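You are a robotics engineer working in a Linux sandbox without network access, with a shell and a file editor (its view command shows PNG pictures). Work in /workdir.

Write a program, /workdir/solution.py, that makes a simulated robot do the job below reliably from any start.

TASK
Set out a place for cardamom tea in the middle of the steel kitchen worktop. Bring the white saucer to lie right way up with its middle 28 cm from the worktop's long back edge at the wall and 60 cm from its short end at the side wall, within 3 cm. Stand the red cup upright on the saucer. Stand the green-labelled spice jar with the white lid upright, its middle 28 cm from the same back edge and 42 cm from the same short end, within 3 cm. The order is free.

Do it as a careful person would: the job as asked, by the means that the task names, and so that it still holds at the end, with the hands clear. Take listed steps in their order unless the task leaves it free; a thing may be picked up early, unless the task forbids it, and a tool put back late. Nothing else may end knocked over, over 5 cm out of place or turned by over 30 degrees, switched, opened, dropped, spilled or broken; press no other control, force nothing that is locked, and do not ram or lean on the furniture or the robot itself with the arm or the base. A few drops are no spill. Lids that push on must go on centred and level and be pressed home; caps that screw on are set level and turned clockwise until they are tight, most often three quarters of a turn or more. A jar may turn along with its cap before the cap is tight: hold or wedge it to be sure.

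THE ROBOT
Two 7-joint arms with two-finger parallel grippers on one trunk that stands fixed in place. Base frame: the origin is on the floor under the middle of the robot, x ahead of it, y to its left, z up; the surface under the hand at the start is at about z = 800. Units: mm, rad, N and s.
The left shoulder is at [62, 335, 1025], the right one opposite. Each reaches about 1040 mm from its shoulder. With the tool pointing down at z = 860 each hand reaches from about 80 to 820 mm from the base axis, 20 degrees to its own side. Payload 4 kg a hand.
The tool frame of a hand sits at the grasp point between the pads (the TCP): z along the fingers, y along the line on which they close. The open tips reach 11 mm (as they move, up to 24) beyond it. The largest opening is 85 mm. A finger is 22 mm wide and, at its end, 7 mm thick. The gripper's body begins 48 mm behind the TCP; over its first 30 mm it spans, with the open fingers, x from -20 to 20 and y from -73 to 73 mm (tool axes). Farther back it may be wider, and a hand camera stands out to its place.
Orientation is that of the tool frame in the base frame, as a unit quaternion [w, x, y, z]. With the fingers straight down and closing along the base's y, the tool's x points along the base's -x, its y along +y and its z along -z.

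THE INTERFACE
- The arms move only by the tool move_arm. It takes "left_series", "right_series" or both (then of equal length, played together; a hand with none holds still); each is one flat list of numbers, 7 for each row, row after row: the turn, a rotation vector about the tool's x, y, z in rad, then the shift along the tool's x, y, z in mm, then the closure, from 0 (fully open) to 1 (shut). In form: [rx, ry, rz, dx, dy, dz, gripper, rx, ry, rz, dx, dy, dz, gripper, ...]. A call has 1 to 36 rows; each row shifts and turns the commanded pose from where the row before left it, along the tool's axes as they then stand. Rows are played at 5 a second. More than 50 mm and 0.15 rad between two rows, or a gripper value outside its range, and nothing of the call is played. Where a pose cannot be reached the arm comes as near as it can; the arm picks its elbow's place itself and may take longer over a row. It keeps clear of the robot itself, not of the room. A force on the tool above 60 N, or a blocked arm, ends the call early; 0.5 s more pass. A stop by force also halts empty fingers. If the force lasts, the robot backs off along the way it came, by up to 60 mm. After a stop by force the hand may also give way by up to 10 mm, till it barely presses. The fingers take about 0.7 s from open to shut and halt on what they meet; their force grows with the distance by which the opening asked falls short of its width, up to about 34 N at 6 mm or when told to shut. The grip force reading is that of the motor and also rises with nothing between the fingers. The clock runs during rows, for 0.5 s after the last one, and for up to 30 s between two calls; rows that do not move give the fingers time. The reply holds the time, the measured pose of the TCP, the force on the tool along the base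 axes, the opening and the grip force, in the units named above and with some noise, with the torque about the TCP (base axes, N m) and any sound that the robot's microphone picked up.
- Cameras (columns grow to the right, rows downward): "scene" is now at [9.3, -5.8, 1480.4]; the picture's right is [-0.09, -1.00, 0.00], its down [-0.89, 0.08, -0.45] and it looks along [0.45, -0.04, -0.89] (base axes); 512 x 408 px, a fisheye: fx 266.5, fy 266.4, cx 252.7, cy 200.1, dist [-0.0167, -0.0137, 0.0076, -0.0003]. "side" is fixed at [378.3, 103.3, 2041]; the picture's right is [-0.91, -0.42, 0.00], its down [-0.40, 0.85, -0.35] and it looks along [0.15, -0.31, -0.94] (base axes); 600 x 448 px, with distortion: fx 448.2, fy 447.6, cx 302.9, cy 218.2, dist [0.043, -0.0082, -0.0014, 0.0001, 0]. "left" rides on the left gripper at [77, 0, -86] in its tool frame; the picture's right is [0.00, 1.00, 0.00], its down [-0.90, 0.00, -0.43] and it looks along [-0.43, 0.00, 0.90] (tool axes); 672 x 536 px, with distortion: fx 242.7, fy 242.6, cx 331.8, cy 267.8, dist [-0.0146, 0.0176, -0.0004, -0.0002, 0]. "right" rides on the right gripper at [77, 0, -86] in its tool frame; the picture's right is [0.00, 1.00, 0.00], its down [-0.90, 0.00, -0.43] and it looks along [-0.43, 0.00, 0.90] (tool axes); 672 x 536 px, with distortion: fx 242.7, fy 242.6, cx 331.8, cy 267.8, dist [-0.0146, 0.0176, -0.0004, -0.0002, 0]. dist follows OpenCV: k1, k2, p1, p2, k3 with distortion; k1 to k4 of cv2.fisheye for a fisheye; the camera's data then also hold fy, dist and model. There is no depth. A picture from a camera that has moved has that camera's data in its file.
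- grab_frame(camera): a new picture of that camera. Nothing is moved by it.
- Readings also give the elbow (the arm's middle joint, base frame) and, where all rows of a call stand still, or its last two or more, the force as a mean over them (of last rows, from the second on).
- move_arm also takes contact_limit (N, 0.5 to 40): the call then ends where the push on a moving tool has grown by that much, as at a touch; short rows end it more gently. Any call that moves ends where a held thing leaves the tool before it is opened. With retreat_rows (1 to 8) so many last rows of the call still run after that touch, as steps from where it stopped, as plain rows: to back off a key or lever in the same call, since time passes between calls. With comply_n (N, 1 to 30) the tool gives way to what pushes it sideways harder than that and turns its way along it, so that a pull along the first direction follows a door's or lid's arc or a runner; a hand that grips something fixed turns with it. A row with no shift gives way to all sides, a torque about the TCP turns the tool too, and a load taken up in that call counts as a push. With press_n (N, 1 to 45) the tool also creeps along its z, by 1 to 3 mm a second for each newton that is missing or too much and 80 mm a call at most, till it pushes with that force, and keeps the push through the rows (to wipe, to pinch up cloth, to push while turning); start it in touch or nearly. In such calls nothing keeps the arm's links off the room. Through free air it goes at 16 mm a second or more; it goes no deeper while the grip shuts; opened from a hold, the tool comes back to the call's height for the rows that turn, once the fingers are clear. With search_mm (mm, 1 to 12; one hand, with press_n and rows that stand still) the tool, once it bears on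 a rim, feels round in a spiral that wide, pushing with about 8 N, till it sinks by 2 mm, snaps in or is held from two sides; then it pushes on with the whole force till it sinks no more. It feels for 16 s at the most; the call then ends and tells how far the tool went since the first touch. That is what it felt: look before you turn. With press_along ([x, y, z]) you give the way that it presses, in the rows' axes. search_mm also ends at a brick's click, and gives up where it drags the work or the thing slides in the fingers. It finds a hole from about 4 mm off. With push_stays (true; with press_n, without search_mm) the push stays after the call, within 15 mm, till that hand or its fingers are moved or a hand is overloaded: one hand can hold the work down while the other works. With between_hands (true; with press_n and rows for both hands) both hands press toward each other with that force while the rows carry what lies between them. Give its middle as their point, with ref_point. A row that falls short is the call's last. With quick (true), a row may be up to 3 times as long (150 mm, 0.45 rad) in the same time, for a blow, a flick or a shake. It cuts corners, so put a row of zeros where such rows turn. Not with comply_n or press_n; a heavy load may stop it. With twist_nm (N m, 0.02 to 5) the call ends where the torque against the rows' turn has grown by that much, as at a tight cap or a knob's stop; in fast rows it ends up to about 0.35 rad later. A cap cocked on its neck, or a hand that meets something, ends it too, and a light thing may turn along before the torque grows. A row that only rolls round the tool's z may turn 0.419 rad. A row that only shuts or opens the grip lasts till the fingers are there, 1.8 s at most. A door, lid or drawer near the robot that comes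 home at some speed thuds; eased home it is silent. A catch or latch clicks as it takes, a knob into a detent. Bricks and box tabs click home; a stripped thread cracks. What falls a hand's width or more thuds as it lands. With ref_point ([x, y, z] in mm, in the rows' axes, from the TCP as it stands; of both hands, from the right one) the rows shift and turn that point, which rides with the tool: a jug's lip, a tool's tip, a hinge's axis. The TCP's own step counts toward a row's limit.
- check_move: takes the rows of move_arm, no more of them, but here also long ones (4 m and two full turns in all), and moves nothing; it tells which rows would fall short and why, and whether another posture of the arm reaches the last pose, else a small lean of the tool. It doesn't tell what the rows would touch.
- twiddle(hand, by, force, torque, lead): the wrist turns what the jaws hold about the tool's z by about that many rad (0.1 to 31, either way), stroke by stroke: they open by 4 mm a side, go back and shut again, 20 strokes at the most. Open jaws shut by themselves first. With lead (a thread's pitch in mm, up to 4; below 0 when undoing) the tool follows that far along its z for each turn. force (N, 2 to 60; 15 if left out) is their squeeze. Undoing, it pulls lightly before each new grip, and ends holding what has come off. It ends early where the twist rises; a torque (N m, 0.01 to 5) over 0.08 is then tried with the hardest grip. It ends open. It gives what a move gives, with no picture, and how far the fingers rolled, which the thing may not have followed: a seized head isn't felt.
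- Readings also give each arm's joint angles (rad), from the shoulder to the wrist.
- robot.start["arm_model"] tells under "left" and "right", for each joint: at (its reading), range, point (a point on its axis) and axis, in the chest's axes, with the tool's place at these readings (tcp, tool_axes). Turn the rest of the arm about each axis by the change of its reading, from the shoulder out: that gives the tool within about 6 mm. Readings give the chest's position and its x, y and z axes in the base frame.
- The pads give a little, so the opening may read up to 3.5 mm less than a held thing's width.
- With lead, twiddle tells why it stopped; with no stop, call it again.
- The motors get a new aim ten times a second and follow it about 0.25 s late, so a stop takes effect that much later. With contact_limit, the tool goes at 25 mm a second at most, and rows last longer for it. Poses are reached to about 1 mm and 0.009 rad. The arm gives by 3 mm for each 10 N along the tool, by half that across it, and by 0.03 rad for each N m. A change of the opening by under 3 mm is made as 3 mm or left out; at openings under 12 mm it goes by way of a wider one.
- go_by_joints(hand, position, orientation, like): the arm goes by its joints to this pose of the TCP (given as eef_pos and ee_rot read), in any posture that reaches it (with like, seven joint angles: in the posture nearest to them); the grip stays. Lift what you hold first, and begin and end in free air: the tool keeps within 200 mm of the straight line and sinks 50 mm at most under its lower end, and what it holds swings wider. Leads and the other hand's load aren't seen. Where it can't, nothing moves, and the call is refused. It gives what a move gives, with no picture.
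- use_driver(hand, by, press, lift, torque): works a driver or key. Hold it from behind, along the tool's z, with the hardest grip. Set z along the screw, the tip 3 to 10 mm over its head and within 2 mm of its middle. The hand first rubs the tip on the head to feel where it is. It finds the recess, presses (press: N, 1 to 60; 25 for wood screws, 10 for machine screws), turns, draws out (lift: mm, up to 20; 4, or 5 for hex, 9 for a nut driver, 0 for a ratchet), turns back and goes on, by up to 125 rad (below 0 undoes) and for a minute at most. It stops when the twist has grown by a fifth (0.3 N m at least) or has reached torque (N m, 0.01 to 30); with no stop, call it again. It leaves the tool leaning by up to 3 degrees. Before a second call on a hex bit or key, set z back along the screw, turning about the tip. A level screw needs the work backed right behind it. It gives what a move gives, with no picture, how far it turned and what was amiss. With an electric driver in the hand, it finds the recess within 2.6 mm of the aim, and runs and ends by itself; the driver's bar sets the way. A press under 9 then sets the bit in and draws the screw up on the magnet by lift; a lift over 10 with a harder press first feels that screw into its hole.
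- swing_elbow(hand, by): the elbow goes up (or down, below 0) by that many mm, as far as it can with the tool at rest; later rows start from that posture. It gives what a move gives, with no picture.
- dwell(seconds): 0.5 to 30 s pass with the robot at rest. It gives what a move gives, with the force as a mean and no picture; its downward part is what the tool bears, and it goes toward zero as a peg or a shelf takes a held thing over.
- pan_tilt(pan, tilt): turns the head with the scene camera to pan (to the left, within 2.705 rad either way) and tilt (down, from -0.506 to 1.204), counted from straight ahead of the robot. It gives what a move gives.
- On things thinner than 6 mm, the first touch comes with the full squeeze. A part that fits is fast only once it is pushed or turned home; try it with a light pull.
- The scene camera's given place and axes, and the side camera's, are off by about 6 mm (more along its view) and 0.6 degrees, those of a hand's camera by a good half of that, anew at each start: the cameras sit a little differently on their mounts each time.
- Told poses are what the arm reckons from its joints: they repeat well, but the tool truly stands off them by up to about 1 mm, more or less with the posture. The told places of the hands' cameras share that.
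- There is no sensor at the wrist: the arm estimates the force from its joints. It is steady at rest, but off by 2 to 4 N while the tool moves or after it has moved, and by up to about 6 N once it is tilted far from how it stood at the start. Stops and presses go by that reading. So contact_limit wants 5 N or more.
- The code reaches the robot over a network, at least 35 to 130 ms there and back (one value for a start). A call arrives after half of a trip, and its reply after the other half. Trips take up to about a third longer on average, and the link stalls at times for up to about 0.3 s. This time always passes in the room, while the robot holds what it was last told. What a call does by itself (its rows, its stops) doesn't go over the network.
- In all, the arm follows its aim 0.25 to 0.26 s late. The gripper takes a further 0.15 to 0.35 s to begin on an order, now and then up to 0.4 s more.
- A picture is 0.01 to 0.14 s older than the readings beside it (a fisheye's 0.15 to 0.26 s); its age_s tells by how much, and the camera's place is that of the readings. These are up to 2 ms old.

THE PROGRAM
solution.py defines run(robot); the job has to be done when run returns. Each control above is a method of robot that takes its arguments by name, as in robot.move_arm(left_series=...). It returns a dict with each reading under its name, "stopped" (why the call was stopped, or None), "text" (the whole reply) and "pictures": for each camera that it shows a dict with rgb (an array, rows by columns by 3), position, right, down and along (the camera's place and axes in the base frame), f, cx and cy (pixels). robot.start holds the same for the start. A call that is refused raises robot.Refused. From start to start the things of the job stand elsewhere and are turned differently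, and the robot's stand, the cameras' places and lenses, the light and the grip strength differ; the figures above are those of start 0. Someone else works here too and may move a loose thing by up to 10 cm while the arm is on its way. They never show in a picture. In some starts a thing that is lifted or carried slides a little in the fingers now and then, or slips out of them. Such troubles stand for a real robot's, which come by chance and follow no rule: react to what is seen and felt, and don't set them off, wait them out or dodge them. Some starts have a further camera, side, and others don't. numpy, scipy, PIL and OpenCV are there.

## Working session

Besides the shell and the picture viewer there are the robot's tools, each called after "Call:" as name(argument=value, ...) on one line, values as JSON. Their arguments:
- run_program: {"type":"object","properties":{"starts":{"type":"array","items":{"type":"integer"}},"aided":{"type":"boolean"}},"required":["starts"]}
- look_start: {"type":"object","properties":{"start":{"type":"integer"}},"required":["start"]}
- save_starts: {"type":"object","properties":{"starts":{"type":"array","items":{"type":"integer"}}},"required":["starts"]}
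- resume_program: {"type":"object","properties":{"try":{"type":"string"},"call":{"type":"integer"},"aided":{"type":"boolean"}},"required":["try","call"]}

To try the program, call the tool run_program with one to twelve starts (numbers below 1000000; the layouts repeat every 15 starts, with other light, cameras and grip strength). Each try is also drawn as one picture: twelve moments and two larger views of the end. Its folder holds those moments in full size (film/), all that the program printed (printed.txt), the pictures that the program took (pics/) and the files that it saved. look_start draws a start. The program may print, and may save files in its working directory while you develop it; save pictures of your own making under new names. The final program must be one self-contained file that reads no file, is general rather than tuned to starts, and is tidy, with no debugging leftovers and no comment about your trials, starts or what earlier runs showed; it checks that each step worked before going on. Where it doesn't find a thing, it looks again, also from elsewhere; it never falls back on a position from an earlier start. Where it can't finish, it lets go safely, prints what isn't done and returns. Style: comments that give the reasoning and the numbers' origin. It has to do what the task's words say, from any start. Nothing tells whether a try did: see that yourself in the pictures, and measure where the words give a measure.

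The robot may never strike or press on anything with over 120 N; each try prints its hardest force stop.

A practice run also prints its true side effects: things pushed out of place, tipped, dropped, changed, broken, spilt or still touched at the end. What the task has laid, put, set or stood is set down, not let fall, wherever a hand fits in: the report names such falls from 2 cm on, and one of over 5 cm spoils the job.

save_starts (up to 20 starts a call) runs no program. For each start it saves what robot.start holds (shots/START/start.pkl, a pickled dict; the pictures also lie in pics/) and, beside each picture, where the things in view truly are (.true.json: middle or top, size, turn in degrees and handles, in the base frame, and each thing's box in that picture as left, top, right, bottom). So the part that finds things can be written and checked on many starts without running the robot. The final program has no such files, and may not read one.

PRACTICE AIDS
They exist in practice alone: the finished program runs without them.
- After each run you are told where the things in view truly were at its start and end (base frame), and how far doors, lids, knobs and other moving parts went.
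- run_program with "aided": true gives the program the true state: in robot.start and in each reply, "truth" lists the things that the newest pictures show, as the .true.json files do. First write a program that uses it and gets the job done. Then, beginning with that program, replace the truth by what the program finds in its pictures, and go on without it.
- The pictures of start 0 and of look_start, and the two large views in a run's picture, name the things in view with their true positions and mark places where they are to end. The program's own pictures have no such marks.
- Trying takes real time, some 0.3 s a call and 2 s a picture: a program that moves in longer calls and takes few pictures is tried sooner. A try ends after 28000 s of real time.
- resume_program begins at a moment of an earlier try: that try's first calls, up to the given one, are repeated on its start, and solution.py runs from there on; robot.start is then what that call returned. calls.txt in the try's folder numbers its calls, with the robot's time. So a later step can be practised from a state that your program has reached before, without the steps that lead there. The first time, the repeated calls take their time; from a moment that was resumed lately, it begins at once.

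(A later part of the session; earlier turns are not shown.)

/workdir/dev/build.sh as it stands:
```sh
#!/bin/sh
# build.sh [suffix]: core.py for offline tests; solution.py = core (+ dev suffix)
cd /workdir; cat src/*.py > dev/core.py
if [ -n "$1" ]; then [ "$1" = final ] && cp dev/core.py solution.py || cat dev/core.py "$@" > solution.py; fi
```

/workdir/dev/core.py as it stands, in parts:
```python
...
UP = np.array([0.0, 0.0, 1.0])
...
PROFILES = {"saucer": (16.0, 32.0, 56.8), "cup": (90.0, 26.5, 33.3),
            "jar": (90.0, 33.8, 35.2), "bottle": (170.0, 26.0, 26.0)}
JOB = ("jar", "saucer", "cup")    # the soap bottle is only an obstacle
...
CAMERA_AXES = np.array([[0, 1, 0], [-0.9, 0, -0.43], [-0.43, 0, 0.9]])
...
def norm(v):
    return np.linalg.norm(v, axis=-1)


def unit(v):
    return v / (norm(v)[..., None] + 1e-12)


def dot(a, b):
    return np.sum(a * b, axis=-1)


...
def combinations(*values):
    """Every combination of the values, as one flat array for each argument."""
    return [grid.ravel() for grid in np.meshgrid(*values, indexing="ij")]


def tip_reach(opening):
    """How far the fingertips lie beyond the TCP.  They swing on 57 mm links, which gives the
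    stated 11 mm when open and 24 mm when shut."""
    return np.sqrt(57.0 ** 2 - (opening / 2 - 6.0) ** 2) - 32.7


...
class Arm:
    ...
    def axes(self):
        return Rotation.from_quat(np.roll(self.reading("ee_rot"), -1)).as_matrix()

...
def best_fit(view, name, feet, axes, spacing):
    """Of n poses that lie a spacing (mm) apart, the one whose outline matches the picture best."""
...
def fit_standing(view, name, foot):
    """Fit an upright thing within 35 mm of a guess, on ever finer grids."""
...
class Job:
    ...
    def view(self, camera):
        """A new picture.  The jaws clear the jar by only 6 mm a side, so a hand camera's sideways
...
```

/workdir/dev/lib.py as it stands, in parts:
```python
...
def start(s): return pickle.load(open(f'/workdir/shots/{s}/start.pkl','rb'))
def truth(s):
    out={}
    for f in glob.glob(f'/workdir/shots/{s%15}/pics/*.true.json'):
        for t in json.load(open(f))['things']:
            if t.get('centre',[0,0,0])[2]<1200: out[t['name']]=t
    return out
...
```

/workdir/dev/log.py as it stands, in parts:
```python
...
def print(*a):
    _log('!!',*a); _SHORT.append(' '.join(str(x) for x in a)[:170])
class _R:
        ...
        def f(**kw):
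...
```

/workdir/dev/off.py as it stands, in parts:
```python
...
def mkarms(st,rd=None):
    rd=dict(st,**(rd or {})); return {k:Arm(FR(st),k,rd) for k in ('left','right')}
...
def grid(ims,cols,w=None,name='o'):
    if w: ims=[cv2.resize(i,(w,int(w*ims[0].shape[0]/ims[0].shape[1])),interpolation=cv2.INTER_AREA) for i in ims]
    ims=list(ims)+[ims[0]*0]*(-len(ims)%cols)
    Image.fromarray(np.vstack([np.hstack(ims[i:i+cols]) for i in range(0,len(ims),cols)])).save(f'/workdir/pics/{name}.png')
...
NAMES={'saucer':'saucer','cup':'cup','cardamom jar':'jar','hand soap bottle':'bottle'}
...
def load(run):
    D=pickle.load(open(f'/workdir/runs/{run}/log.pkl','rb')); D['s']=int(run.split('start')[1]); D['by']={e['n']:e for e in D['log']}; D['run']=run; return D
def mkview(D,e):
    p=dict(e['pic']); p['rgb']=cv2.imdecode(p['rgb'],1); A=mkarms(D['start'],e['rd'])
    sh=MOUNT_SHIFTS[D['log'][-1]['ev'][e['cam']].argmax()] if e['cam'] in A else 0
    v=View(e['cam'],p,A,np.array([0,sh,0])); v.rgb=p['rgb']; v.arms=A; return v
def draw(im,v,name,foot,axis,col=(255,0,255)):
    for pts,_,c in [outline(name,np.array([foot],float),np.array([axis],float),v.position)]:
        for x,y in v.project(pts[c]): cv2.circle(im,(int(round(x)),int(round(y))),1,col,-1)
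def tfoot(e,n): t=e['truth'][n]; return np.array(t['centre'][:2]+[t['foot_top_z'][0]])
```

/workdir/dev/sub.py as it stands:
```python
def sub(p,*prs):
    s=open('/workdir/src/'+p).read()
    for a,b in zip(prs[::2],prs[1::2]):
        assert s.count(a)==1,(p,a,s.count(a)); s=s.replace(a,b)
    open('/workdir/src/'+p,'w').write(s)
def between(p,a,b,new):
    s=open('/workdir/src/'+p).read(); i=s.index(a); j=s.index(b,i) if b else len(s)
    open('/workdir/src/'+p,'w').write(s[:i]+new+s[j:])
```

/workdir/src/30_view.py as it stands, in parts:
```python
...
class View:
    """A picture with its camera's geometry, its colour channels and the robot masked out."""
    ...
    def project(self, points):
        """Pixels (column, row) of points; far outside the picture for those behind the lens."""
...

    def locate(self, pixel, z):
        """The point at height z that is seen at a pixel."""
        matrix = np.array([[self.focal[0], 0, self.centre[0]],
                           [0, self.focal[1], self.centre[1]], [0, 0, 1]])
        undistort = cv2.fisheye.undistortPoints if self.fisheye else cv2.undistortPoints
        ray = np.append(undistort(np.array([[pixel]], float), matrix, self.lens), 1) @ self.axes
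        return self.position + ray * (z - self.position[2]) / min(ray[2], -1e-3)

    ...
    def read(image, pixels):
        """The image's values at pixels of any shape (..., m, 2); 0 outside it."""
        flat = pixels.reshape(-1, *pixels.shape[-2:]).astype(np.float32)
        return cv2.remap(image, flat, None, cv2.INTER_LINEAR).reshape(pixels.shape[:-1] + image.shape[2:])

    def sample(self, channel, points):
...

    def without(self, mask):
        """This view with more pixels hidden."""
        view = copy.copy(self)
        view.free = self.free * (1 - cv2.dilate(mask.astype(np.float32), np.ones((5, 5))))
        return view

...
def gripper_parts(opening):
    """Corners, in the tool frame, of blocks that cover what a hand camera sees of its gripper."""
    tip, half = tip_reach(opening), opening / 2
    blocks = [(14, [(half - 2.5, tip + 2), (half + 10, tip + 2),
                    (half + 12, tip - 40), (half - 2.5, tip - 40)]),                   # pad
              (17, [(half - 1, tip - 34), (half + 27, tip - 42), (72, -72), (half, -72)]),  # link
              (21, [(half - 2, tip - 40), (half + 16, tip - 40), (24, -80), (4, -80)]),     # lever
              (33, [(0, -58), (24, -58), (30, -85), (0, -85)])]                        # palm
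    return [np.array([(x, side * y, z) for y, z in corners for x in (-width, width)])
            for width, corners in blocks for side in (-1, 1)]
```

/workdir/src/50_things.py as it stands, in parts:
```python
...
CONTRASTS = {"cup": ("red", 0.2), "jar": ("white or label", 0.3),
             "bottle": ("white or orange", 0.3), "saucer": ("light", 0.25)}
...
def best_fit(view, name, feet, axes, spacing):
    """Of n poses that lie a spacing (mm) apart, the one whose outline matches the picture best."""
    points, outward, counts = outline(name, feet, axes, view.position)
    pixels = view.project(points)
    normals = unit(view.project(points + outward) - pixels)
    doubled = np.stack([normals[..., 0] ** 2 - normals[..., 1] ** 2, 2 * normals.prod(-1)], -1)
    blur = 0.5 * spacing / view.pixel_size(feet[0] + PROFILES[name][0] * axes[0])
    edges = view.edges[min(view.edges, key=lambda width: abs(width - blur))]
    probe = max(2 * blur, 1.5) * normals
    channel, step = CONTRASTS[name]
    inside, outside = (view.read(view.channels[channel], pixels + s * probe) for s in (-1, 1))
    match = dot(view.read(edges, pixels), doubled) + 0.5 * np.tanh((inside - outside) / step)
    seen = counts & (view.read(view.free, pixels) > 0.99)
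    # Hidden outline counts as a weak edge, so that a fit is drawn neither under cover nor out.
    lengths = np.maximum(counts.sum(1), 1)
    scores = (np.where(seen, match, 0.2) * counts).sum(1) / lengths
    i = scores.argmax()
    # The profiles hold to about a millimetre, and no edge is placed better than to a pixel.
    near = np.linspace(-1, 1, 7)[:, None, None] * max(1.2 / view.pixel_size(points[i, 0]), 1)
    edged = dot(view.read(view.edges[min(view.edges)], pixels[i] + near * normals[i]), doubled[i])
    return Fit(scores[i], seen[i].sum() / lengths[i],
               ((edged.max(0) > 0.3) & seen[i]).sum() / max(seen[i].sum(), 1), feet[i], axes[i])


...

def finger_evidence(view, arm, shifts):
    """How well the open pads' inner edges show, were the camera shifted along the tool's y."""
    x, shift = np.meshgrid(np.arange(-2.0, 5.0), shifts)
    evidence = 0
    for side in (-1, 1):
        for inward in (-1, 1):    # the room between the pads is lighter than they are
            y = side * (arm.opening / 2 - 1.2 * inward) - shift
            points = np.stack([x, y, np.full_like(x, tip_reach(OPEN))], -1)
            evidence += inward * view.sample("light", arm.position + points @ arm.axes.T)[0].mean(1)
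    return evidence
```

View /workdir/pics/o.png

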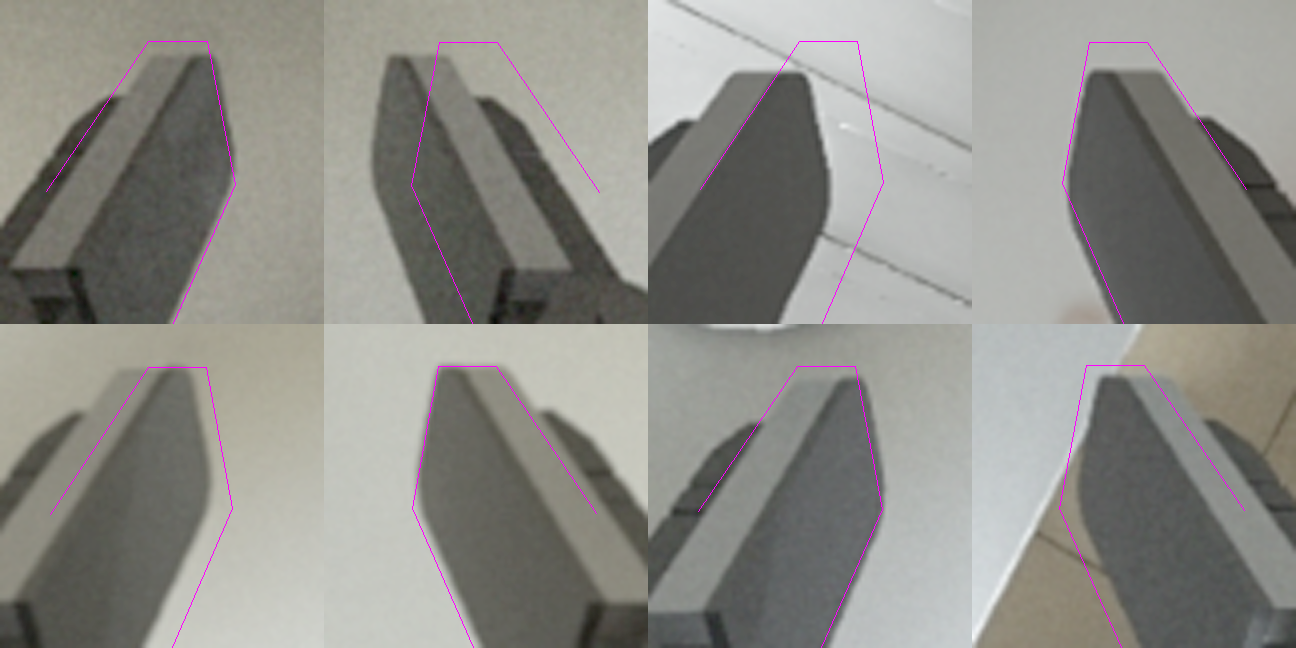

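```bash
cd /workdir/dev; cat > e.py <<'E'
from sub import *
between('50_things.py','def finger_evidence',None,'')
sub('30_view.py','''    def locate(self, pixel, z):
        """The point at height z that is seen at a pixel."""
        matrix''','''    def ray(self, pixel):
        """The direction of what is seen at a pixel."""
        matrix''',
'''        ray = np.append(undistort(np.array([[pixel]], float), matrix, self.lens), 1) @ self.axes
        return self.position''','''        return unit(np.append(undistort(np.array([[pixel]]), matrix, self.lens), 1) @ self.axes)

    def locate(self, pixel, z):
        """The point at height z that is seen at a pixel."""
        ray = self.ray(pixel)
        return self.position''',
'''            for width, corners in blocks for side in (-1, 1)]

''','''            for width, corners in blocks for side in (-1, 1)]


def measure_mount(view, arm):
    """How far, along the tool's axes, a hand camera sits from its told place: it is where the
    rays to the two open fingertips cross."""
    tip, half = tip_reach(arm.opening), arm.opening / 2
    # A pad's straight edges between its rounded corners: lower, end, the end's top, upper.
    ends = np.array([[(-11, 0, -25), (-11, 0, -6)], [(-6, 0, 0), (8, 0, 0)],
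                     [(10, 1, -1), (10, 6, -1)], [(11, 7, -3), (11, 7, -9)]])
    pad = np.linspace(ends[:, 0], ends[:, 1], 8).reshape(-1, 3) + (0, half, tip)
    shifts = np.column_stack(combinations(*[np.arange(-30, 30.1, 0.5)] * 2))[:, None]
    across, aside = [], []
    for side in (-1, 1):
        points = arm.position + (pad * (1, side, 1)) @ arm.axes.T
        pixels = view.project(points)
        probe = 2 * unit(pixels - pixels.mean(0))
        inside, outside = (view.read(view.channels["light"], pixels + shifts + s * probe)
                           for s in (-1, 1))
        shift = shifts[(outside - inside).sum(1).argmax(), 0]    # the pads are dark
        ray = view.ray(view.project(points.mean(0)) + shift)
        across.append(np.eye(3) - np.outer(ray, ray))
        aside.append(across[-1] @ (points.mean(0) - view.position))
    return np.linalg.solve(sum(across), sum(aside)) @ arm.axes

''')
E
python e.py; ./build.sh; cat > t12.py <<'E'
from off import *
al=[]
for s in range(20):
    st=lib.start(s);A=mkarms(st)
    al+=[measure_mount(View(k,st['pictures'][k],A),A[k])@CAMERA_AXES.T for k in A]
al=np.array(al);print('mean',al.mean(0),'sd',al.std(0),'max',np.abs(al).max(0))
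for r in sorted(glob.glob('../runs/005*')):
    D=load(r.split('/')[-1]);M={}
    for e in D['log'][::2]:
        A=mkarms(D['start'],e['rd'])
        if e['cam'] in A and A[e['cam']].opening>83:
            p=dict(e['pic']); p['rgb']=cv2.imdecode(p['rgb'],1); v=View(e['cam'],p,A);t=time.time(); M.setdefault(e['cam'],[]).append(measure_mount(v,A[e['cam']])@CAMERA_AXES.T);t=time.time()-t
    for k,m in M.items(): m=np.array(m);md=np.median(m,0);print(D['s'],k,len(m),md,np.sort(norm(m-md))[[len(m)//2,-2%len(m),-1]])
print(t)
E
python t12.py
```

```text
mean [ 0.25 -3.13 -0.14] sd [2.49 4.06 4.03] max [ 5.58 13.08 16.49]
30 right 13 [ 2.88 -2.28 -8.15] [0.39 0.71 8.1 ]
31 right 7 [0.92 2.17 3.23] [ 0.31 13.87 14.49]
32 left 8 [ 4.73  4.45 -3.05] [ 0.67  9.56 11.94]
34 right 7 [ 2.72 -0.58  0.01] [ 0.37  0.53 24.83]
36 left 5 [-1.54  0.8   1.17] [0.5  3.63 8.84]
36 right 2 [-0.08  0.08  7.63] [0.36 0.36 0.36]
37 right 18 [ 2.6  -0.33  7.39] [ 0.37  9.46 14.95]
40 left 6 [1.85 0.07 3.98] [ 0.45  9.75 15.89]
40 right 3 [0.25 0.51 0.62] [0.62 0.62 9.73]
42 right 13 [ 1.56  0.26 -0.6 ] [ 0.55  9.45 12.38]
42 left 7 [ 1.42 -2.68 -2.7 ] [0.43 0.82 9.08]
44 left 4 [ 2.42 -0.29 -4.39] [3.87 3.87 3.94]
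44 right 7 [-0.74 -1.15  4.65] [ 0.86  5.57 11.22]
0.031931400299072266
```

```bash
cd /workdir/dev; cat > e.py <<'E'
from sub import *
sub('30_view.py','''    def without(self, mask):''','''    def edge_at(self, pixels, normals, blur=0.0):
        """How clearly an edge runs across the normals at these pixels, from -1 to 1."""
        edges = self.edges[min(self.edges, key=lambda width: abs(width - blur))]
        doubled = np.stack([normals[..., 0] ** 2 - normals[..., 1] ** 2, 2 * normals.prod(-1)], -1)
        return dot(self.read(edges, pixels), doubled)

    def step_at(self, channel, pixels, probe):
        """By how much a channel falls from one side of the pixels to the probe's side."""
        image = self.channels[channel]
        return self.read(image, pixels - probe) - self.read(image, pixels + probe)

    def without(self, mask):''',
'''    pad = np.linspace(ends[:, 0], ends[:, 1], 8).reshape(-1, 3) + (0, half, tip)
    shifts = np.column_stack(combinations(*[np.arange(-30, 30.1, 0.5)] * 2))[:, None]
''','''    pad = np.linspace(ends[:, 0], ends[:, 1], 8) + (0, half, tip)
    shifts = np.column_stack(combinations(*[np.arange(-25, 25.1, 0.5)] * 2))    # pixels: 12 mm
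''',
'''        probe = 2 * unit(pixels - pixels.mean(0))
        inside, outside = (view.read(view.channels["light"], pixels + shifts + s * probe)
                           for s in (-1, 1))
        shift = shifts[(outside - inside).sum(1).argmax(), 0]    # the pads are dark
        ray = view.ray(view.project(points.mean(0)) + shift)
        across.append(np.eye(3) - np.outer(ray, ray))
        aside.append(across[-1] @ (points.mean(0) - view.position))
''','''        outward = unit(pixels[-1] - pixels[0])[:, ::-1] * (-side, side)
        pixels = pixels + shifts[:, None, None]
        match = (view.edge_at(pixels, outward)
                 - 0.5 * np.tanh(view.step_at("light", pixels, 2 * outward) / 0.2))    # dark pads
        middle = points.mean((0, 1))
        ray = view.ray(view.project(middle) + shifts[match.sum((1, 2)).argmax()])
        across.append(np.eye(3) - np.outer(ray, ray))
        aside.append(across[-1] @ (middle - view.position))
''')
sub('50_things.py','''    doubled = np.stack([normals[..., 0] ** 2 - normals[..., 1] ** 2, 2 * normals.prod(-1)], -1)
''','','''    edges = view.edges[min(view.edges, key=lambda width: abs(width - blur))]
    probe = max(2 * blur, 1.5) * normals
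    channel, step = CONTRASTS[name]
    inside, outside = (view.read(view.channels[channel], pixels + s * probe) for s in (-1, 1))
    match = dot(view.read(edges, pixels), doubled) + 0.5 * np.tanh((inside - outside) / step)
''','''    channel, step = CONTRASTS[name]
    match = (view.edge_at(pixels, normals, blur)
             + 0.5 * np.tanh(view.step_at(channel, pixels, max(2 * blur, 1.5) * normals) / step))
''','''    edged = dot(view.read(view.edges[min(view.edges)], pixels[i] + near * normals[i]), doubled[i])
''','''    edged = view.edge_at(pixels[i] + near * normals[i], normals[i])
''')
E
python e.py; ./build.sh; python t12.py
```

```text
Traceback (most recent call last):
  File "/workdir/dev/t12.py", line 5, in <module>
    al+=[measure_mount(View(k,st['pictures'][k],A),A[k])@CAMERA_AXES.T for k in A]
         ~~~~~~~~~~~~~^^^^^^^^^^^^^^^^^^^^^^^^^^^^^^^^^^
  File "/workdir/dev/core.py", line 474, in measure_mount
    match = (view.edge_at(pixels, outward)
             ~~~~~~~~~~~~^^^^^^^^^^^^^^^^^
  File "/workdir/dev/core.py", line 399, in edge_at
    return dot(self.read(edges, pixels), doubled)
               ~~~~~~~~~^^^^^^^^^^^^^^^
  File "/workdir/dev/core.py", line 388, in read
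    return cv2.remap(image, flat, None, cv2.INTER_LINEAR).reshape(pixels.shape[:-1] + image.shape[2:])
           ~~~~~~~~~^^^^^^^^^^^^^^^^^^^^^^^^^^^^^^^^^^^^^
cv2.error: OpenCV(4.12.0) /io/opencv/modules/imgproc/src/imgwarp.cpp:1713: error: (-215:Assertion failed) dst.cols < SHRT_MAX && dst.rows < SHRT_MAX && src.cols < SHRT_MAX && src.rows < SHRT_MAX in function 'remap'
```

```bash
cd /workdir/dev; cat > e.py <<'E'
from sub import *
sub('30_view.py','''        """The image's values at pixels of any shape (..., m, 2); 0 outside it."""
        flat = pixels.reshape(-1, *pixels.shape[-2:]).astype(np.float32)
        return cv2.remap(image, flat, None, cv2.INTER_LINEAR).reshape(pixels.shape[:-1] + image.shape[2:])
''','''        """The image's values at an array of pixels; 0 outside it."""
        flat = pixels.reshape(len(pixels), -1, 2).astype(np.float32)
        values = cv2.remap(image, flat, None, cv2.INTER_LINEAR)
        return values.reshape(pixels.shape[:-1] + image.shape[2:])
''')
E
python e.py; ./build.sh; python t12.py
```

```text
mean [0.52 2.88 8.46] sd [3.74 4.9  9.86] max [ 9.77 11.75 22.91]
30 right 13 [ 3.14 -6.46  3.83] [ 2.18 21.24 21.25]
31 right 7 [ 0.81  1.38 11.01] [ 8.43 10.77 11.06]
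32 left 8 [ -3.38  -9.47 -12.47] [ 8.31 14.56 21.04]
34 right 7 [ 0.79  3.7  15.41] [ 9.47 23.6  25.28]
36 left 5 [-1.51 -3.71 15.85] [ 1.44  9.48 25.22]
36 right 2 [ 0.22 -2.9  20.7 ] [1.71 1.71 1.71]
37 right 18 [ 2.47 -2.87 10.83] [ 8.07 15.95 27.74]
40 left 6 [ 0.02 -2.5   8.41] [ 9.47 10.1  17.61]
40 right 3 [ 0.28 -4.16 14.29] [ 1.78  1.78 13.64]
42 right 13 [ 1.08 -1.92 15.61] [6.57 9.62 9.65]
42 left 7 [ 1.44 -5.62  4.83] [14.59 19.   22.12]
44 left 4 [ 1.85 -6.17  9.04] [ 6.46  6.46 16.96]
44 right 7 [-1.02 -4.03 17.69] [ 1.91 11.18 20.66]
0.031734466552734375
```

```bash
cd /workdir/dev; sed -i 's/\* (-side, side)/* (side, -side)/' ../src/30_view.py; ./build.sh; python t12.py
```

```text
mean [ 0.15 -0.54 -0.12] sd [2.13 2.75 3.02] max [5.47 8.84 7.05]
30 right 13 [ 3.13 -2.07 -8.12] [0.36 0.61 0.69]
31 right 7 [1.04 2.15 3.21] [0.32 0.57 8.1 ]
32 left 8 [ 4.36  4.26 -3.68] [ 0.31  5.68 12.44]
34 right 7 [ 2.71 -0.78 -0.29] [0.56 0.59 4.83]
36 left 5 [-1.41  1.    0.88] [0.36 0.38 0.48]
36 right 2 [-0.13  0.34  8.03] [0.23 0.23 0.23]
37 right 18 [ 2.65 -0.21  7.61] [0.42 0.7  4.03]
40 left 6 [2.08 0.11 3.98] [0.38 8.26 8.71]
40 right 3 [0.27 0.17 0.  ] [0.33 0.33 1.05]
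42 right 13 [ 1.56  0.06 -0.91] [0.54 8.43 8.61]
42 left 7 [ 1.44 -2.88 -3.33] [0.4  0.44 0.75]
44 left 4 [ 0.84  0.31 -1.19] [0.35 0.35 0.36]
44 right 7 [-0.61 -0.66  4.93] [0.45 1.46 6.29]
0.03530716896057129
```

```bash
cd /workdir/dev; cat > e.py <<'E'
from sub import *
between('30_view.py','def measure_mount',None,'''class Mount:
    """How far a hand camera sits from its told place, along the tool's axes.  The jaws clear the
    jar by only 7 mm a side, so this is measured: the rays to the open fingertips cross there."""

    # A pad's straight edges, from the middle of its face's end: the lower one, the end, the end's
    # top, and the two upper ones.  Each has the darker side to the same hand.
    EDGES = np.array([[(-11, 0, -25), (-11, 0, -6)], [(-6, 0, 0), (8, 0, 0)],
                      [(10, 1, -1), (10, 6, -1)], [(11, 7, -3), (11, 7, -9)],
                      [(11, 1.5, -4), (11, 1.5, -25)]])
    PIXEL_SHIFTS = np.column_stack(combinations(*[np.arange(-25, 25.1, 0.5)] * 2))    # to 12 mm

    def __init__(self, arm):
        self.arm = arm
        self.evidence = {-1: 0.0, 1: 0.0}    # for each finger, summed over all pictures so far
        self.shift = np.zeros(3)

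    def refine(self, view):
        """Take in one more picture of the open fingers, from the camera's told place."""
        arm = self.arm
        pad = (np.linspace(self.EDGES[:, 0], self.EDGES[:, 1], 8)
               + (0, arm.opening / 2, tip_reach(arm.opening)))
        across, aside = [], []
        for side in self.evidence:
            points = arm.position + (pad * (1, side, 1)) @ arm.axes.T
            pixels = view.project(points)
            outward = unit(pixels[-1] - pixels[0])[:, ::-1] * (side, -side)
            pixels = pixels + self.PIXEL_SHIFTS[:, None, None]
            darker = -np.tanh(view.step_at("light", pixels, 2 * outward) / 0.2)
            self.evidence[side] += (view.edge_at(pixels, outward) + 0.5 * darker).sum((1, 2))
            middle = points.mean((0, 1))
            ray = view.ray(view.project(middle) + self.PIXEL_SHIFTS[self.evidence[side].argmax()])
            across.append(np.eye(3) - np.outer(ray, ray))
            aside.append(across[-1] @ (middle - view.position))
        self.shift = np.linalg.solve(sum(across), sum(aside)) @ arm.axes


''')
s=open('off.py').read()
i=s.index('def mkview');j=s.index('def draw')
s=s[:i]+'''def rawview(D,e,sh=np.zeros(3)):
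    p=dict(e['pic']); p['rgb']=cv2.imdecode(p['rgb'],1); A=mkarms(D['start'],e['rd'])
    v=View(e['cam'],p,A,sh); v.rgb=p['rgb']; v.arms=A; return v
def mounts(D):
    if 'M' not in D:
        D['M']={k:Mount(None) for k in('left','right')};D['H']={'left':[],'right':[]}
        for e in D['log']:
            k=e['cam']
            if k in D['M'] and e['rd'][k+'_grip_width']>83 and len(D['H'][k])<6:
                v=rawview(D,e);m=D['M'][k];m.arm=v.arms[k];m.refine(v);D['H'][k].append(m.shift)
    return D['M']
def mkview(D,e): return rawview(D,e,mounts(D)[e['cam']].shift if e['cam'] in('left','right') else 0)
'''+s[j:]
open('off.py','w').write(s)
E
python e.py; ./build.sh; cat > t12.py <<'E'
from off import *
for r in sorted(glob.glob('../runs/00[45]*')):
    D=load(r.split('/')[-1]);mounts(D)
    print(D['s'],*[norm(np.array(h)-h[-1]).round(1) for h in D['H'].values() if h])
E
python t12.py; python ev.py 2 ../runs/005*
```

```text
0 [0.7 0.3 0.6 0.4 0.3 0. ]
12 [0.2 0.  0.3 0.3 0.3 0. ] [0.4 0.3 0.  0.3 0.  0. ]
5 [0.5 0.3 0.1 0.3 0.  0. ]
30 [0.7 0.4 0.4 0.4 0.1 0. ]
31 [0.3 0.1 0.1 0.  0.  0. ]
32 [0.3 0.4 0.4 0.3 0.  0. ]
34 [0.5 0.6 0.4 0.3 0.  0. ]
36 [0.3 0.2 0.1 0.  0.3 0. ] [0.4 0.3 0.3 0.4 0.1 0. ]
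37 [0.1 0.3 0.4 0.2 0.  0. ]
40 [0.4 0.3 0.3 0.1 0.  0. ] [0.3 0.1 0.1 0.  0.1 0. ]
42 [0.2 0.2 0.  0.  0.  0. ] [0.8 0.7 0.3 0.3 0.3 0. ]
44 [0.2 0.3 0.3 0.  0.  0. ] [1.1 0.3 0.2 0.  0.  0. ]
166 54
saucer {('blind', 'FALSE'): 6, ('blind', 'MISS'): 2, ('blind', 'ok'): 110, ('prior', 'ok'): 128}
cup {('blind', 'MISS'): 2, ('blind', 'ok'): 77, ('prior', 'MISS'): 2, ('prior', 'ok'): 84}
jar {('blind', 'MISS'): 19, ('blind', 'ok'): 48, ('prior', 'ok'): 85}
bottle {('blind', 'MISS'): 13, ('blind', 'ok'): 60, ('prior', 'MISS'): 10, ('prior', 'ok'): 71}
('bottle', False) err/σ [0.34 0.59 0.77] score [0.6  0.64 0.93] edged [0.71 0.74 0.81]
('bottle', True) err/σ [0.7  1.09 1.3 ] score [0.34 0.51 0.86] edged [0.7  0.74 0.92]
('cup', False) err/σ [0.19 0.58 0.74] score [0.5  0.76 1.2 ] edged [0.77 0.94 1.  ]
('cup', True) err/σ [0.59 1.13 1.28] score [0.33 0.63 0.89] edged [0.68 0.68 0.95]
('jar', False) err/σ [0.35 0.58 0.68] score [0.43 0.51 0.78] edged [0.67 0.7  0.77]
('jar', True) err/σ [0.34 0.71 0.92] score [0.36 0.46 0.89] edged [0.75 0.87 0.96]
('saucer', False) err/σ [0.22 0.53 0.72] score [0.6  0.84 1.11] edged [0.85 0.95 1.  ]
('saucer', True) err/σ [0.42 0.83 1.32] score [0.38 0.55 1.02] edged [0.75 0.85 0.97]
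```

```bash
cd /workdir/dev; cat > t13.py <<'E'
from off import *
import core,collections
print({(k,tuple(t['size'])) for s in range(15) for k,t in lib.truth(s).items() if k in NAMES})
V=collections.defaultdict(list)
for r in sorted(glob.glob('../runs/00[45]*')):
    D=load(r.split('/')[-1]);c=collections.Counter()
    for e in D['log']:
        if e['by'] not in('check','hand_view'): continue
        v=None
        for n in JOB:
            if n not in e['truth'] or e['truth'][n]['tilt']>3 or c[n]>=4: continue
            ft=tfoot(e,n)
            if norm(ft-e['pic']['position'])>400: continue
            v=v or mkview(D,e); f=fit_standing(v,n,ft)
            if f.in_sight>.7 and norm(f.foot-ft)<8: V[n].append((v,f.foot));c[n]+=1
sh=np.column_stack(combinations(*[np.arange(-2,2.1,.5)]*2,[0]));A=np.tile(UP,(len(sh),1))
for n in JOB:
    P0=PROFILES[n];print(n,len(V[n]),P0)
    for i,st in((2,.5),(1,1),(0,1)):
        o=[]
        for d in st*np.arange(-4,5):
            P=list(P0);P[i]+=d;PROFILES[n]=tuple(P);o.append(np.mean([best_fit(v,n,f+sh,A,.3).score for v,f in V[n]]))
        P=list(P0);P[i]+=st*(np.argmax(o)-4);P0=PROFILES[n]=tuple(P);print(i,np.array(o),P0[i])
E
python t13.py
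```

```text
{('cup', (68.0, 66.0, 90.0)), ('hand soap bottle', (52.0, 52.0, 170.0)), ('saucer', (116.0, 113.0, 16.0)), ('cardamom jar', (72.0, 72.0, 90.0))}
jar 46 (90.0, 33.8, 35.2)
2 [0.61 0.67 0.73 0.86 0.98 0.92 0.76 0.64 0.57] 35.2
1 [0.81 0.85 0.91 0.96 0.98 0.96 0.89 0.81 0.76] 33.8
0 [0.68 0.76 0.86 0.94 0.98 0.96 0.89 0.8  0.73] 90.0
saucer 45 (16.0, 32.0, 56.8)
2 [0.6  0.65 0.74 0.91 1.03 1.   0.87 0.71 0.59] 56.8
1 [1.03 1.03 1.03 1.03 1.03 1.03 1.03 1.03 1.03] 28.0
0 [0.77 0.84 0.93 0.99 1.03 1.02 1.   0.95 0.9 ] 16.0
cup 41 (90.0, 26.5, 33.3)
2 [0.83 0.89 0.9  0.93 0.99 0.92 0.77 0.71 0.67] 33.3
1 [0.93 0.94 0.95 0.97 0.99 1.   1.02 1.01 0.96] 28.5
0 [0.9  0.92 0.96 1.   1.02 1.01 0.97 0.91 0.85] 90.0
```

View /workdir/pics/o.png

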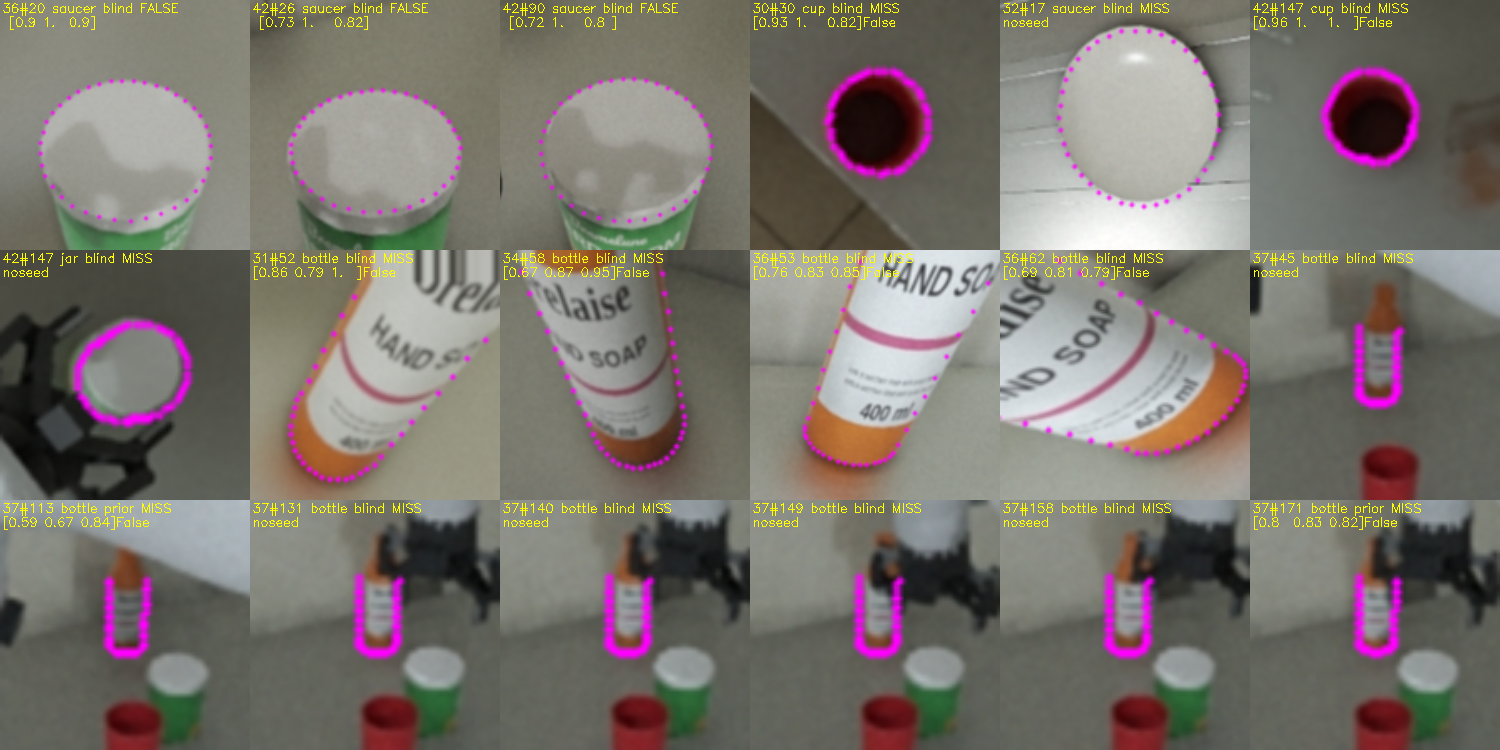

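```bash
cd /workdir/runs; f(){ sed 's/stopped in row/stop/; s/\.0\b//g; s/, /,/g' | cut -c1-${1:-170}; }; grep -v " pic \|look" 005_start42/trace.txt | grep -m1 -B14 "fell short" | f; grep "PLAN\|!! P" 005_start42/trace.txt | f 120 | uniq -c; python -c "
import pickle;m=pickle.load(open('../shots/0/start.pkl','rb'))['arm_model']['left'];print(m['range'],m['point'],m['tcp'])"; grep -h FRAME 005*/trace.txt; grep -B3 -m2 "not where it was$" 005_start32/trace.txt | f; grep -B2 "not where it was$" 005_start36/trace.txt | f
```

```text
102 go_b right t 174.6 [903.8,32.8,994.9] F [-1.1,-0.6,0] w 85.2 0 dq 0.11 
103 go_b right t 177.9 [734.1,106,1068.3] F [-1.1,0.1,0.7] w 85.2 0.1 dq 0.01 
104 go_b right t 179.6 [659.9,100.5,1074.1] F [1.1,0.8,-0.2] w 85.2 0.2 dq 0.03 
PLAN jar right c1.7 (-120,70)->(-120,70) from[351.9 304.1 800. ] via[[374,296,832],[398,288,832]] to[420. 280. 800.]
106 go_b right t 185.3 [734.7,134.3,1116.9] F [-0.8,-1.5,-0.4] w 85.2 0.1 dq 0.04 
107 go_b right t 188.8 [902,63.5,1051.4] F [0,0.5,-0.2] w 85.2 0 dq 0.11 
108 go_b right t 190.5 [925.5,-18.5,941.3] F [0.3,-0.6,0.6] w 85.2 0.1 dq 0.01 
110 move right t 191.8 [942.2,-14.5,918] F [-1,-1.7,-0.1] w 85.2 0.1  
112 move right t 195.4 [977.9,-4.2,864.2] F [-0.5,-1.7,0.7] w 85.2 0.2  
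114 move right t 198 [977.9,-4.4,865.3] F [-1.1,-1.6,0.9] w 68.8 41.8  
!! grip 69.62222222222222 68.8 41.8
116 move right t 199.2 [975.5,-6.2,874.4] F [-1.8,-1.5,-1.8] w 69.5 0.4  
118 move right t 201.4 [978.5,-4.4,896.6] F [0.3,0.2,-1.3] w 84.8 0  
119 move right t 203.4 [947.3,-13.7,942.2] F [-2.2,0.5,0.9] w 84.8 0.1  
!! Planning again: the arm fell short
      1 PLAN jar right c2.1 (-120,80)->(-120,80) from[346.9 283.6 800. ] via[[371,282,832],[396,281,832]] to[420. 280. 800.]
      1 !! Planning again: stop 2 (right hand): the arm was blocked; the commanded pose is now the measured one
      1 PLAN jar right c1.6 (-120,80)->(-120,80) from[353.  288.6 800. ] via[[375,286,832],[398,283,832]] to[420. 280. 800.]
      1 !! Planning again: stop 2 (right hand): the arm was blocked; the commanded pose is now the measured one
      1 PLAN jar right c1.8 (-120,70)->(-120,70) from[349.9 295.1 800. ] via[[373,290,832],[397,285,832]] to[420. 280. 800.]
      1 !! Planning again: stop 2 (right hand): the arm was blocked; the commanded pose is now the measured one
      1 PLAN jar right c1.7 (-120,70)->(-120,70) from[350. 301. 800.] via[[373,294,832],[397,287,832]] to[420. 280. 800.]
      1 !! Planning again: stop 2 (right hand): the arm was blocked; the commanded pose is now the measured one
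      1 PLAN jar right c1.7 (-120,70)->(-120,70) from[351.9 304.1 800. ] via[[374,296,832],[398,288,832]] to[420. 280. 800.]
      1 !! Planning again: the arm fell short
      1 PLAN jar right c1.7 (-120,70)->(-120,70) from[354. 308. 800.] via[[376,299,832],[398,289,832]] to[420. 280. 800.]
      1 !! Planning again: the arm fell short
      1 PLAN jar right c1.6 (-120,70)->(-120,70) from[355.7 318.6 800. ] via[[377,306,832],[399,293,832]] to[420. 280. 800.]
      1 PLAN saucer left c3.6 (-105,20)->(-135,20) from[847.9 359.5 800. ] via[[784,276,800],[700,249,800]] to[600. 280. 800.]
      1 PLAN cup left c1.6 (-150,30)->(-135,30) from[646.9 388.3 800. ] via[[632,353,832],[616,316,832]] to[600.4 280.1 804. ]
[[-3.05433, 3.05433], [-2.19911, 2.19911], [-3.05433, 3.05433], [0.03491, 2.53073], [-3.05433, 3.05433], [-2.04204, 2.04204], [-3.05433, 3.05433]] [[60.0, 330.0, -128.4], [62.5, 334.8, 0.0], [82.9, 331.4, 209.5], [103.0, 316.5, 418.4], [295.7, 395.7, 408.6], [392.4, 438.7, 403.9], [392.5, 438.5, 236.4]] [392.5, 438.5, 94.4]
FRAME [-17.   4.   0.] 90.0
FRAME [-5. -2.  0.] 90.4
FRAME [3. 1. 0.] 180.0
FRAME [-4.6  6.7  0. ] 89.9
FRAME [-0.3 -3.2  0. ] 134.4
FRAME [6. 1. 0.] 90.0
FRAME [-6.6 -2.5  0. ] 134.8
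FRAME [-4.1 -2.   0. ] 134.9
FRAME [-5.9 -0.4  0. ] 135.4
61 go_b left t 103.8 [595.2,749.5,973.6] F [1.5,-0.4,-0.6] w 84.8 0.1 dq 0.00 
62 pic left check saucer:[453,767,808]t0 cup:[538,648,845]t0 jar:[629,766,845]t0
   look left jar* e4 d[5. 3. 0.] bottle* e9 d[3.8 3.3 0. ]
!! Planning again: the jar is not where it was
--
63 go_b left t 109.3 [511.5,647.4,978.5] F [0.4,0.5,-0.6] w 84.8 0.1 dq 0.02 
64 pic left check saucer:[453,767,808]t0 cup:[538,648,845]t0 jar:[629,766,845]t0
   look left jar* e4 d[4.5 0.6 0. ] cup* e4 d[5.9 1.8 0. ] saucer* e5 d[ 7.5 -1.5  0. ] bottle e9 d[3.8 3.3 0. ]
!! Planning again: the saucer is not where it was
42 pic left check saucer:[590,457,808]t0 cup:[752,81,845]t0 jar:[957,60,845]t0
   look left saucer* e4 d[2.5 2.7 0. ] bottle* e7 d[8.3 1.3 0. ]
!! Planning again: the bottle is not where it was
```

```bash
cd /workdir/runs; f(){ sed 's/stopped in row/stop/; s/\.0\b//g; s/, /,/g' | cut -c1-${1:-170}; }; grep -v "look" 005_start42/trace.txt | grep -m1 -B14 "^!! Planning" | f 130; grep -v "look" 005_start42/trace.txt | grep -A6 "^11[4]" | f 130; ls 005_start42/film; sed -n 30,34p 005_start42/calls.txt | cut -c1-200
```

```text
22 go_b right t 44.6 [981,-29.5,1147.2] F [-1.2,-1.8,1] w 85.2 0 dq 0.01 
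23 go_b right t 46.9 [940.6,-7.8,932] F [-1,-0.8,0.7] w 85.2 0.1 dq 0.00 
24 pic right check saucer:[591,311,808]t0 cup:[710,144,845]t0 jar:[998,7,845]t0
25 move right t 48.2 [954.1,-5.8,917.6] F [-1.7,-1.2,-0.1] w 85.2 0.1  
26 pic right check saucer:[591,311,808]t0 cup:[710,144,845]t0 jar:[998,7,845]t0
27 move right t 52.3 [999.2,5.8,864.3] F [-0.6,-1.8,0.7] w 85.2 0.1  
28 pic right carry saucer:[591,311,808]t0 cup:[710,144,845]t0 jar:[998,7,845]t0
29 move right t 54.5 [999.1,6.4,866.4] F [0.8,-1.1,3.5] w 69.5 42  
!! grip 69.62222222222222 69.5 42
30 pic right carry saucer:[591,311,808]t0 cup:[710,144,845]t0 jar:[999,7,845]t0
31 move right t 56.4 [995.9,4.4,867.3] F [-0.9,-2.4,-1.8] w 69.5 41.8  stop 2 (right hand): the arm was blocked; the commanded pos
32 pic right carry saucer:[591,311,808]t0 cup:[710,144,845]t0 jar:[995,4,846]t2
33 move right t 58.6 [995.6,4.2,866.4] F [-0.3,-0.7,0.7] w 84.8 0.1  
34 move right t 61 [941.8,-8.9,932.4] F [-2.1,-1.4,0.7] w 84.8 0  
!! Planning again: stop 2 (right hand): the arm was blocked; the commanded pose is now the measured one
114 move right t 198 [977.9,-4.4,865.3] F [-1.1,-1.6,0.9] w 68.8 41.8  
!! grip 69.62222222222222 68.8 41.8
115 pic right carry saucer:[591,311,808]t0 cup:[710,144,845]t0 jar:[980,-3,845]t0
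116 move right t 199.2 [975.5,-6.2,874.4] F [-1.8,-1.5,-1.8] w 69.5 0.4  
117 pic right carry saucer:[591,311,808]t0 cup:[710,144,845]t0 jar:[973,-6,845]t0
118 move right t 201.4 [978.5,-4.4,896.6] F [0.3,0.2,-1.3] w 84.8 0  
119 move right t 203.4 [947.3,-13.7,942.2] F [-2.2,0.5,0.9] w 84.8 0.1  
00_0s.png
01_9s.png
02_24s.png
03_52s.png
04_80s.png
05_100s.png
06_129s.png
07_157s.png
08_195s.png
09_241s.png
10_294s.png
11_352s.png
30 54.6 s grab_frame
31 56.4 s move_arm
32 56.5 s grab_frame
33 58.6 s move_arm
34 61.0 s move_arm
```

```bash
cd /workdir/dev; python - <<'E'
from off import *
ims=[np.array(Image.open(f'../runs/005_start42/film/{n}.png').convert('RGB')) for n in('03_52s','08_195s')];print(ims[0].shape);grid(ims,2,600)
D=load('005_start42')
for n in(28,30,32,115,117):
    r=D['by'][n]['rd'];print(n,r['right_joint angles'],r['right_elbow'],r['right_torque'],r['left_eef_pos'],r['stopped'])
E
grep -A3 "^!! grip" ../runs/005_start42/trace.txt | grep move | cut -c1-100;  grep -h -A3 "^!! grip 69" ../runs/005_start{36,40,44}/trace.txt | grep move | cut -c1-100
```

```text
(400, 640, 3)
28 [0.443, 1.468, 0.25, 0.613, -0.356, -0.318, 0.066] [441.0, -155.1, 1067.0] [0.43, 0.57, 0.36] [406.6, 344.6, 924.9] None
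30 [0.443, 1.466, 0.25, 0.614, -0.354, -0.319, 0.066] [440.0, -154.8, 1067.0] [0.4, 0.71, 0.32] [406.5, 344.6, 925.0] None
32 [0.445, 1.435, 0.244, 0.648, -0.346, -0.288, 0.068] [438.9, -155.1, 1080.0] [0.54, 0.55, 0.45] [406.7, 344.6, 924.9] stopped in row 2 (right hand): the arm was blocked; the commanded pose is now the measured one
115 [0.452, 1.337, 0.253, 0.745, -0.255, -0.138, -0.024] [431.1, -155.9, 1120.9] [0.43, 0.3, 0.29] [577.3, -0.0, 1651.9] None
117 [0.454, 1.311, 0.257, 0.757, -0.251, -0.103, -0.023] [428.0, -156.9, 1131.0] [0.55, -0.06, 0.32] [577.4, -0.0, 1651.8] None
31 move right t 56.4 [995.9, 4.4, 867.3] F [-0.9, -2.4, -1.8] w 69.5 41.8  stopped in row 2 (right h
52 move right t 95.2 [991.1, 0.8, 866.4] F [-3.0, -1.2, -2.5] w 67.5 33.0  stopped in row 2 (right h
75 move right t 132.6 [984.4, -1.6, 868.2] F [-1.8, -0.7, -2.6] w 69.2 42.3  stopped in row 2 (right
95 move right t 166.4 [980.2, -3.9, 871.6] F [-1.6, 0.4, -3.3] w 69.2 41.9  stopped in row 2 (right 
116 move right t 199.2 [975.5, -6.2, 874.4] F [-1.8, -1.5, -1.8] w 69.5 0.4  
141 move right t 242.2 [973.8, -6.6, 874.5] F [0.2, -1.0, -4.6] w 69.5 42.7  
161 move right t 275.8 [968.9, -13.5, 905.3] F [-0.7, -1.2, -1.2] w 70.0 42.6  
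201 move left t 337.8 [707.5, 145.5, 899.5] F [-0.8, -1.7, -1.0] w 65.5 41.8  
25 move right t 45.2 [934.0, -185.3, 896.7] F [-0.7, -1.5, -4.2] w 69.6 28.7  
72 move right t 122.5 [930.9, -92.8, 898.6] F [-0.1, -1.6, -3.4] w 70.3 26.3  
31 move right t 59.9 [943.7, -202.9, 898.0] F [-0.3, 0.6, -2.8] w 69.5 40.3  
```

View /workdir/pics/o.png

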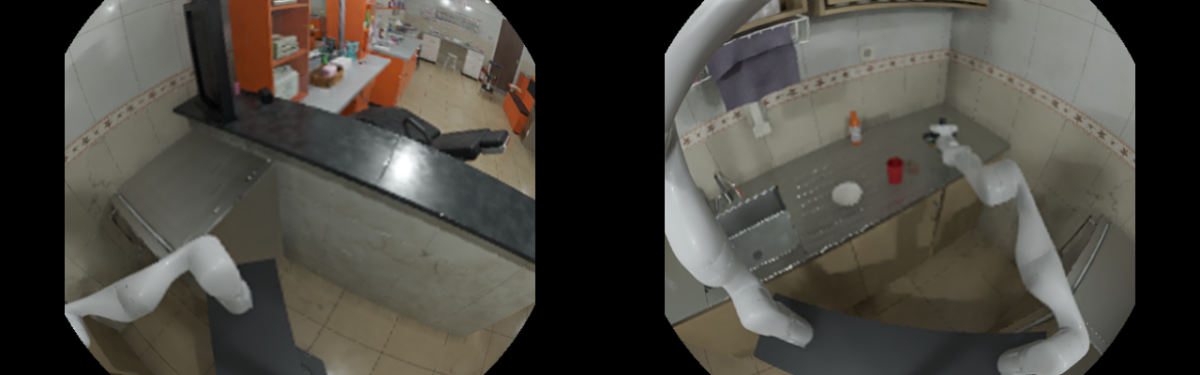

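```bash
cd /workdir/dev; cat > x1.py <<'E'

def run(robot):
    import pickle
    rd=dict(robot.dwell(seconds=0.5))
    def mv(d,n,**k):
        R=Rotation.from_quat(np.roll(rd['right_ee_rot'],-1)).as_matrix()
        r=robot.move_arm(right_series=[0,0,0,*(np.array(d,float)@R/n),1-60.6/85]*n,**k); rd.update(r); show(d)
    def show(d): print(d,rd['time_s'],rd['right_eef_pos'],rd['right_contact_force'],rd['right_joint angles'][1::2],rd['right_grasp_force'],(rd['stopped'] or '')[:60])
    show(0)
    for _ in range(4): mv([0,0,8],2)
    for _ in range(2): rd.update(robot.dwell(seconds=1)); show('dw')
    mv([0,0,30],6); mv([0,0,-30],6); mv([0,0,30],2); mv([-40,-14,0],6)
E
./build.sh dev/x1.py
```

```text
(no output)
```

Call:
resume_program(try="005_start42", call=29)

```text
start 42: the program ran to its end; ended at 70 s after 11 calls; force stops 0; side effects: spice jar is still touched; picture: runs/006_start42/film.png
truly, at the start (base frame, mm): saucer middle [591.0, 311.0, 808.0], turned -135.0 degrees; kitchen counter top [870.0, 163.0, 800.0], turned -45.0 degrees; cup middle [710.0, 144.0, 845.0], turned -167.0 degrees; cardamom jar middle [998.0, 7.0, 845.0], turned -95.0 degrees; dish cloth middle [483.0, 446.0, 1373.0], its own corners [[396.0, 509.0, 1374.0], [546.0, 366.0, 1397.0], [565.0, 370.0, 1276.0], [412.0, 526.0, 1276.0]], 18% lying open; cup middle [389.0, 608.0, 1423.0], turned -45.0 degrees; intercom handset middle [663.0, 677.0, 1120.0], turned -45.0 degrees; cup middle [332.0, 672.0, 1429.0], turned -45.0 degrees
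truly, at the end (base frame, mm): saucer middle [591.0, 311.0, 808.0], turned -135.0 degrees; kitchen counter top [870.0, 163.0, 800.0], turned -45.0 degrees; cup middle [710.0, 144.0, 845.0], turned -167.0 degrees; cardamom jar middle [951.0, -10.0, 848.0], turned -96.0 degrees; biscuits box middle [909.0, -4.0, 515.0], turned -49.0 degrees; hand soap bottle middle [927.0, 374.0, 885.0], turned -45.0 degrees
0 55.6 [999.3, 6.3, 866.3] [-2.1, -2.7, 3.6] [1.466, 0.613, -0.319] 42.2 
[0, 0, 8] 56.6 [998.9, 5.4, 866.7] [-1.8, -2.1, -0.9] [1.456, 0.621, -0.304] 42.7 
[0, 0, 8] 57.6 [997.6, 5.2, 867.1] [0.0, -2.1, -1.3] [1.449, 0.632, -0.302] 42.0 
[0, 0, 8] 58.6 [997.1, 5.1, 867.3] [0.2, -1.0, -1.7] [1.443, 0.637, -0.293] 42.0 
[0, 0, 8] 60.1 [995.7, 4.2, 867.4] [-1.2, -1.8, -1.4] [1.435, 0.651, -0.291] 42.0 stopped in row 2 (right hand): the arm was blocked; the comm
dw 61.8 [995.7, 4.1, 867.4] [-0.9, -1.8, -0.9] [1.435, 0.651, -0.291] 42.3 
dw 63.4 [995.6, 4.1, 867.4] [-0.9, -2.0, 0.1] [1.435, 0.651, -0.293] 41.8 
[0, 0, 30] 65.7 [992.1, 2.1, 868.6] [-1.7, -1.0, -2.4] [1.41, 0.679, -0.267] 42.1 stopped in row 6 (right hand): the arm was blocked; the comm
[0, 0, -30] 67.5 [995.0, 4.3, 866.9] [-6.0, -3.7, 16.1] [1.442, 0.651, -0.311] 41.9 
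[0, 0, 30] 68.5 [992.9, 2.9, 867.4] [-0.1, -0.3, -1.7] [1.414, 0.67, -0.262] 42.2 
[-40, -14, 0] 70.3 [951.8, -10.6, 868.6] [-0.7, -1.0, -1.8] [1.295, 0.969, -0.445] 42.2
```

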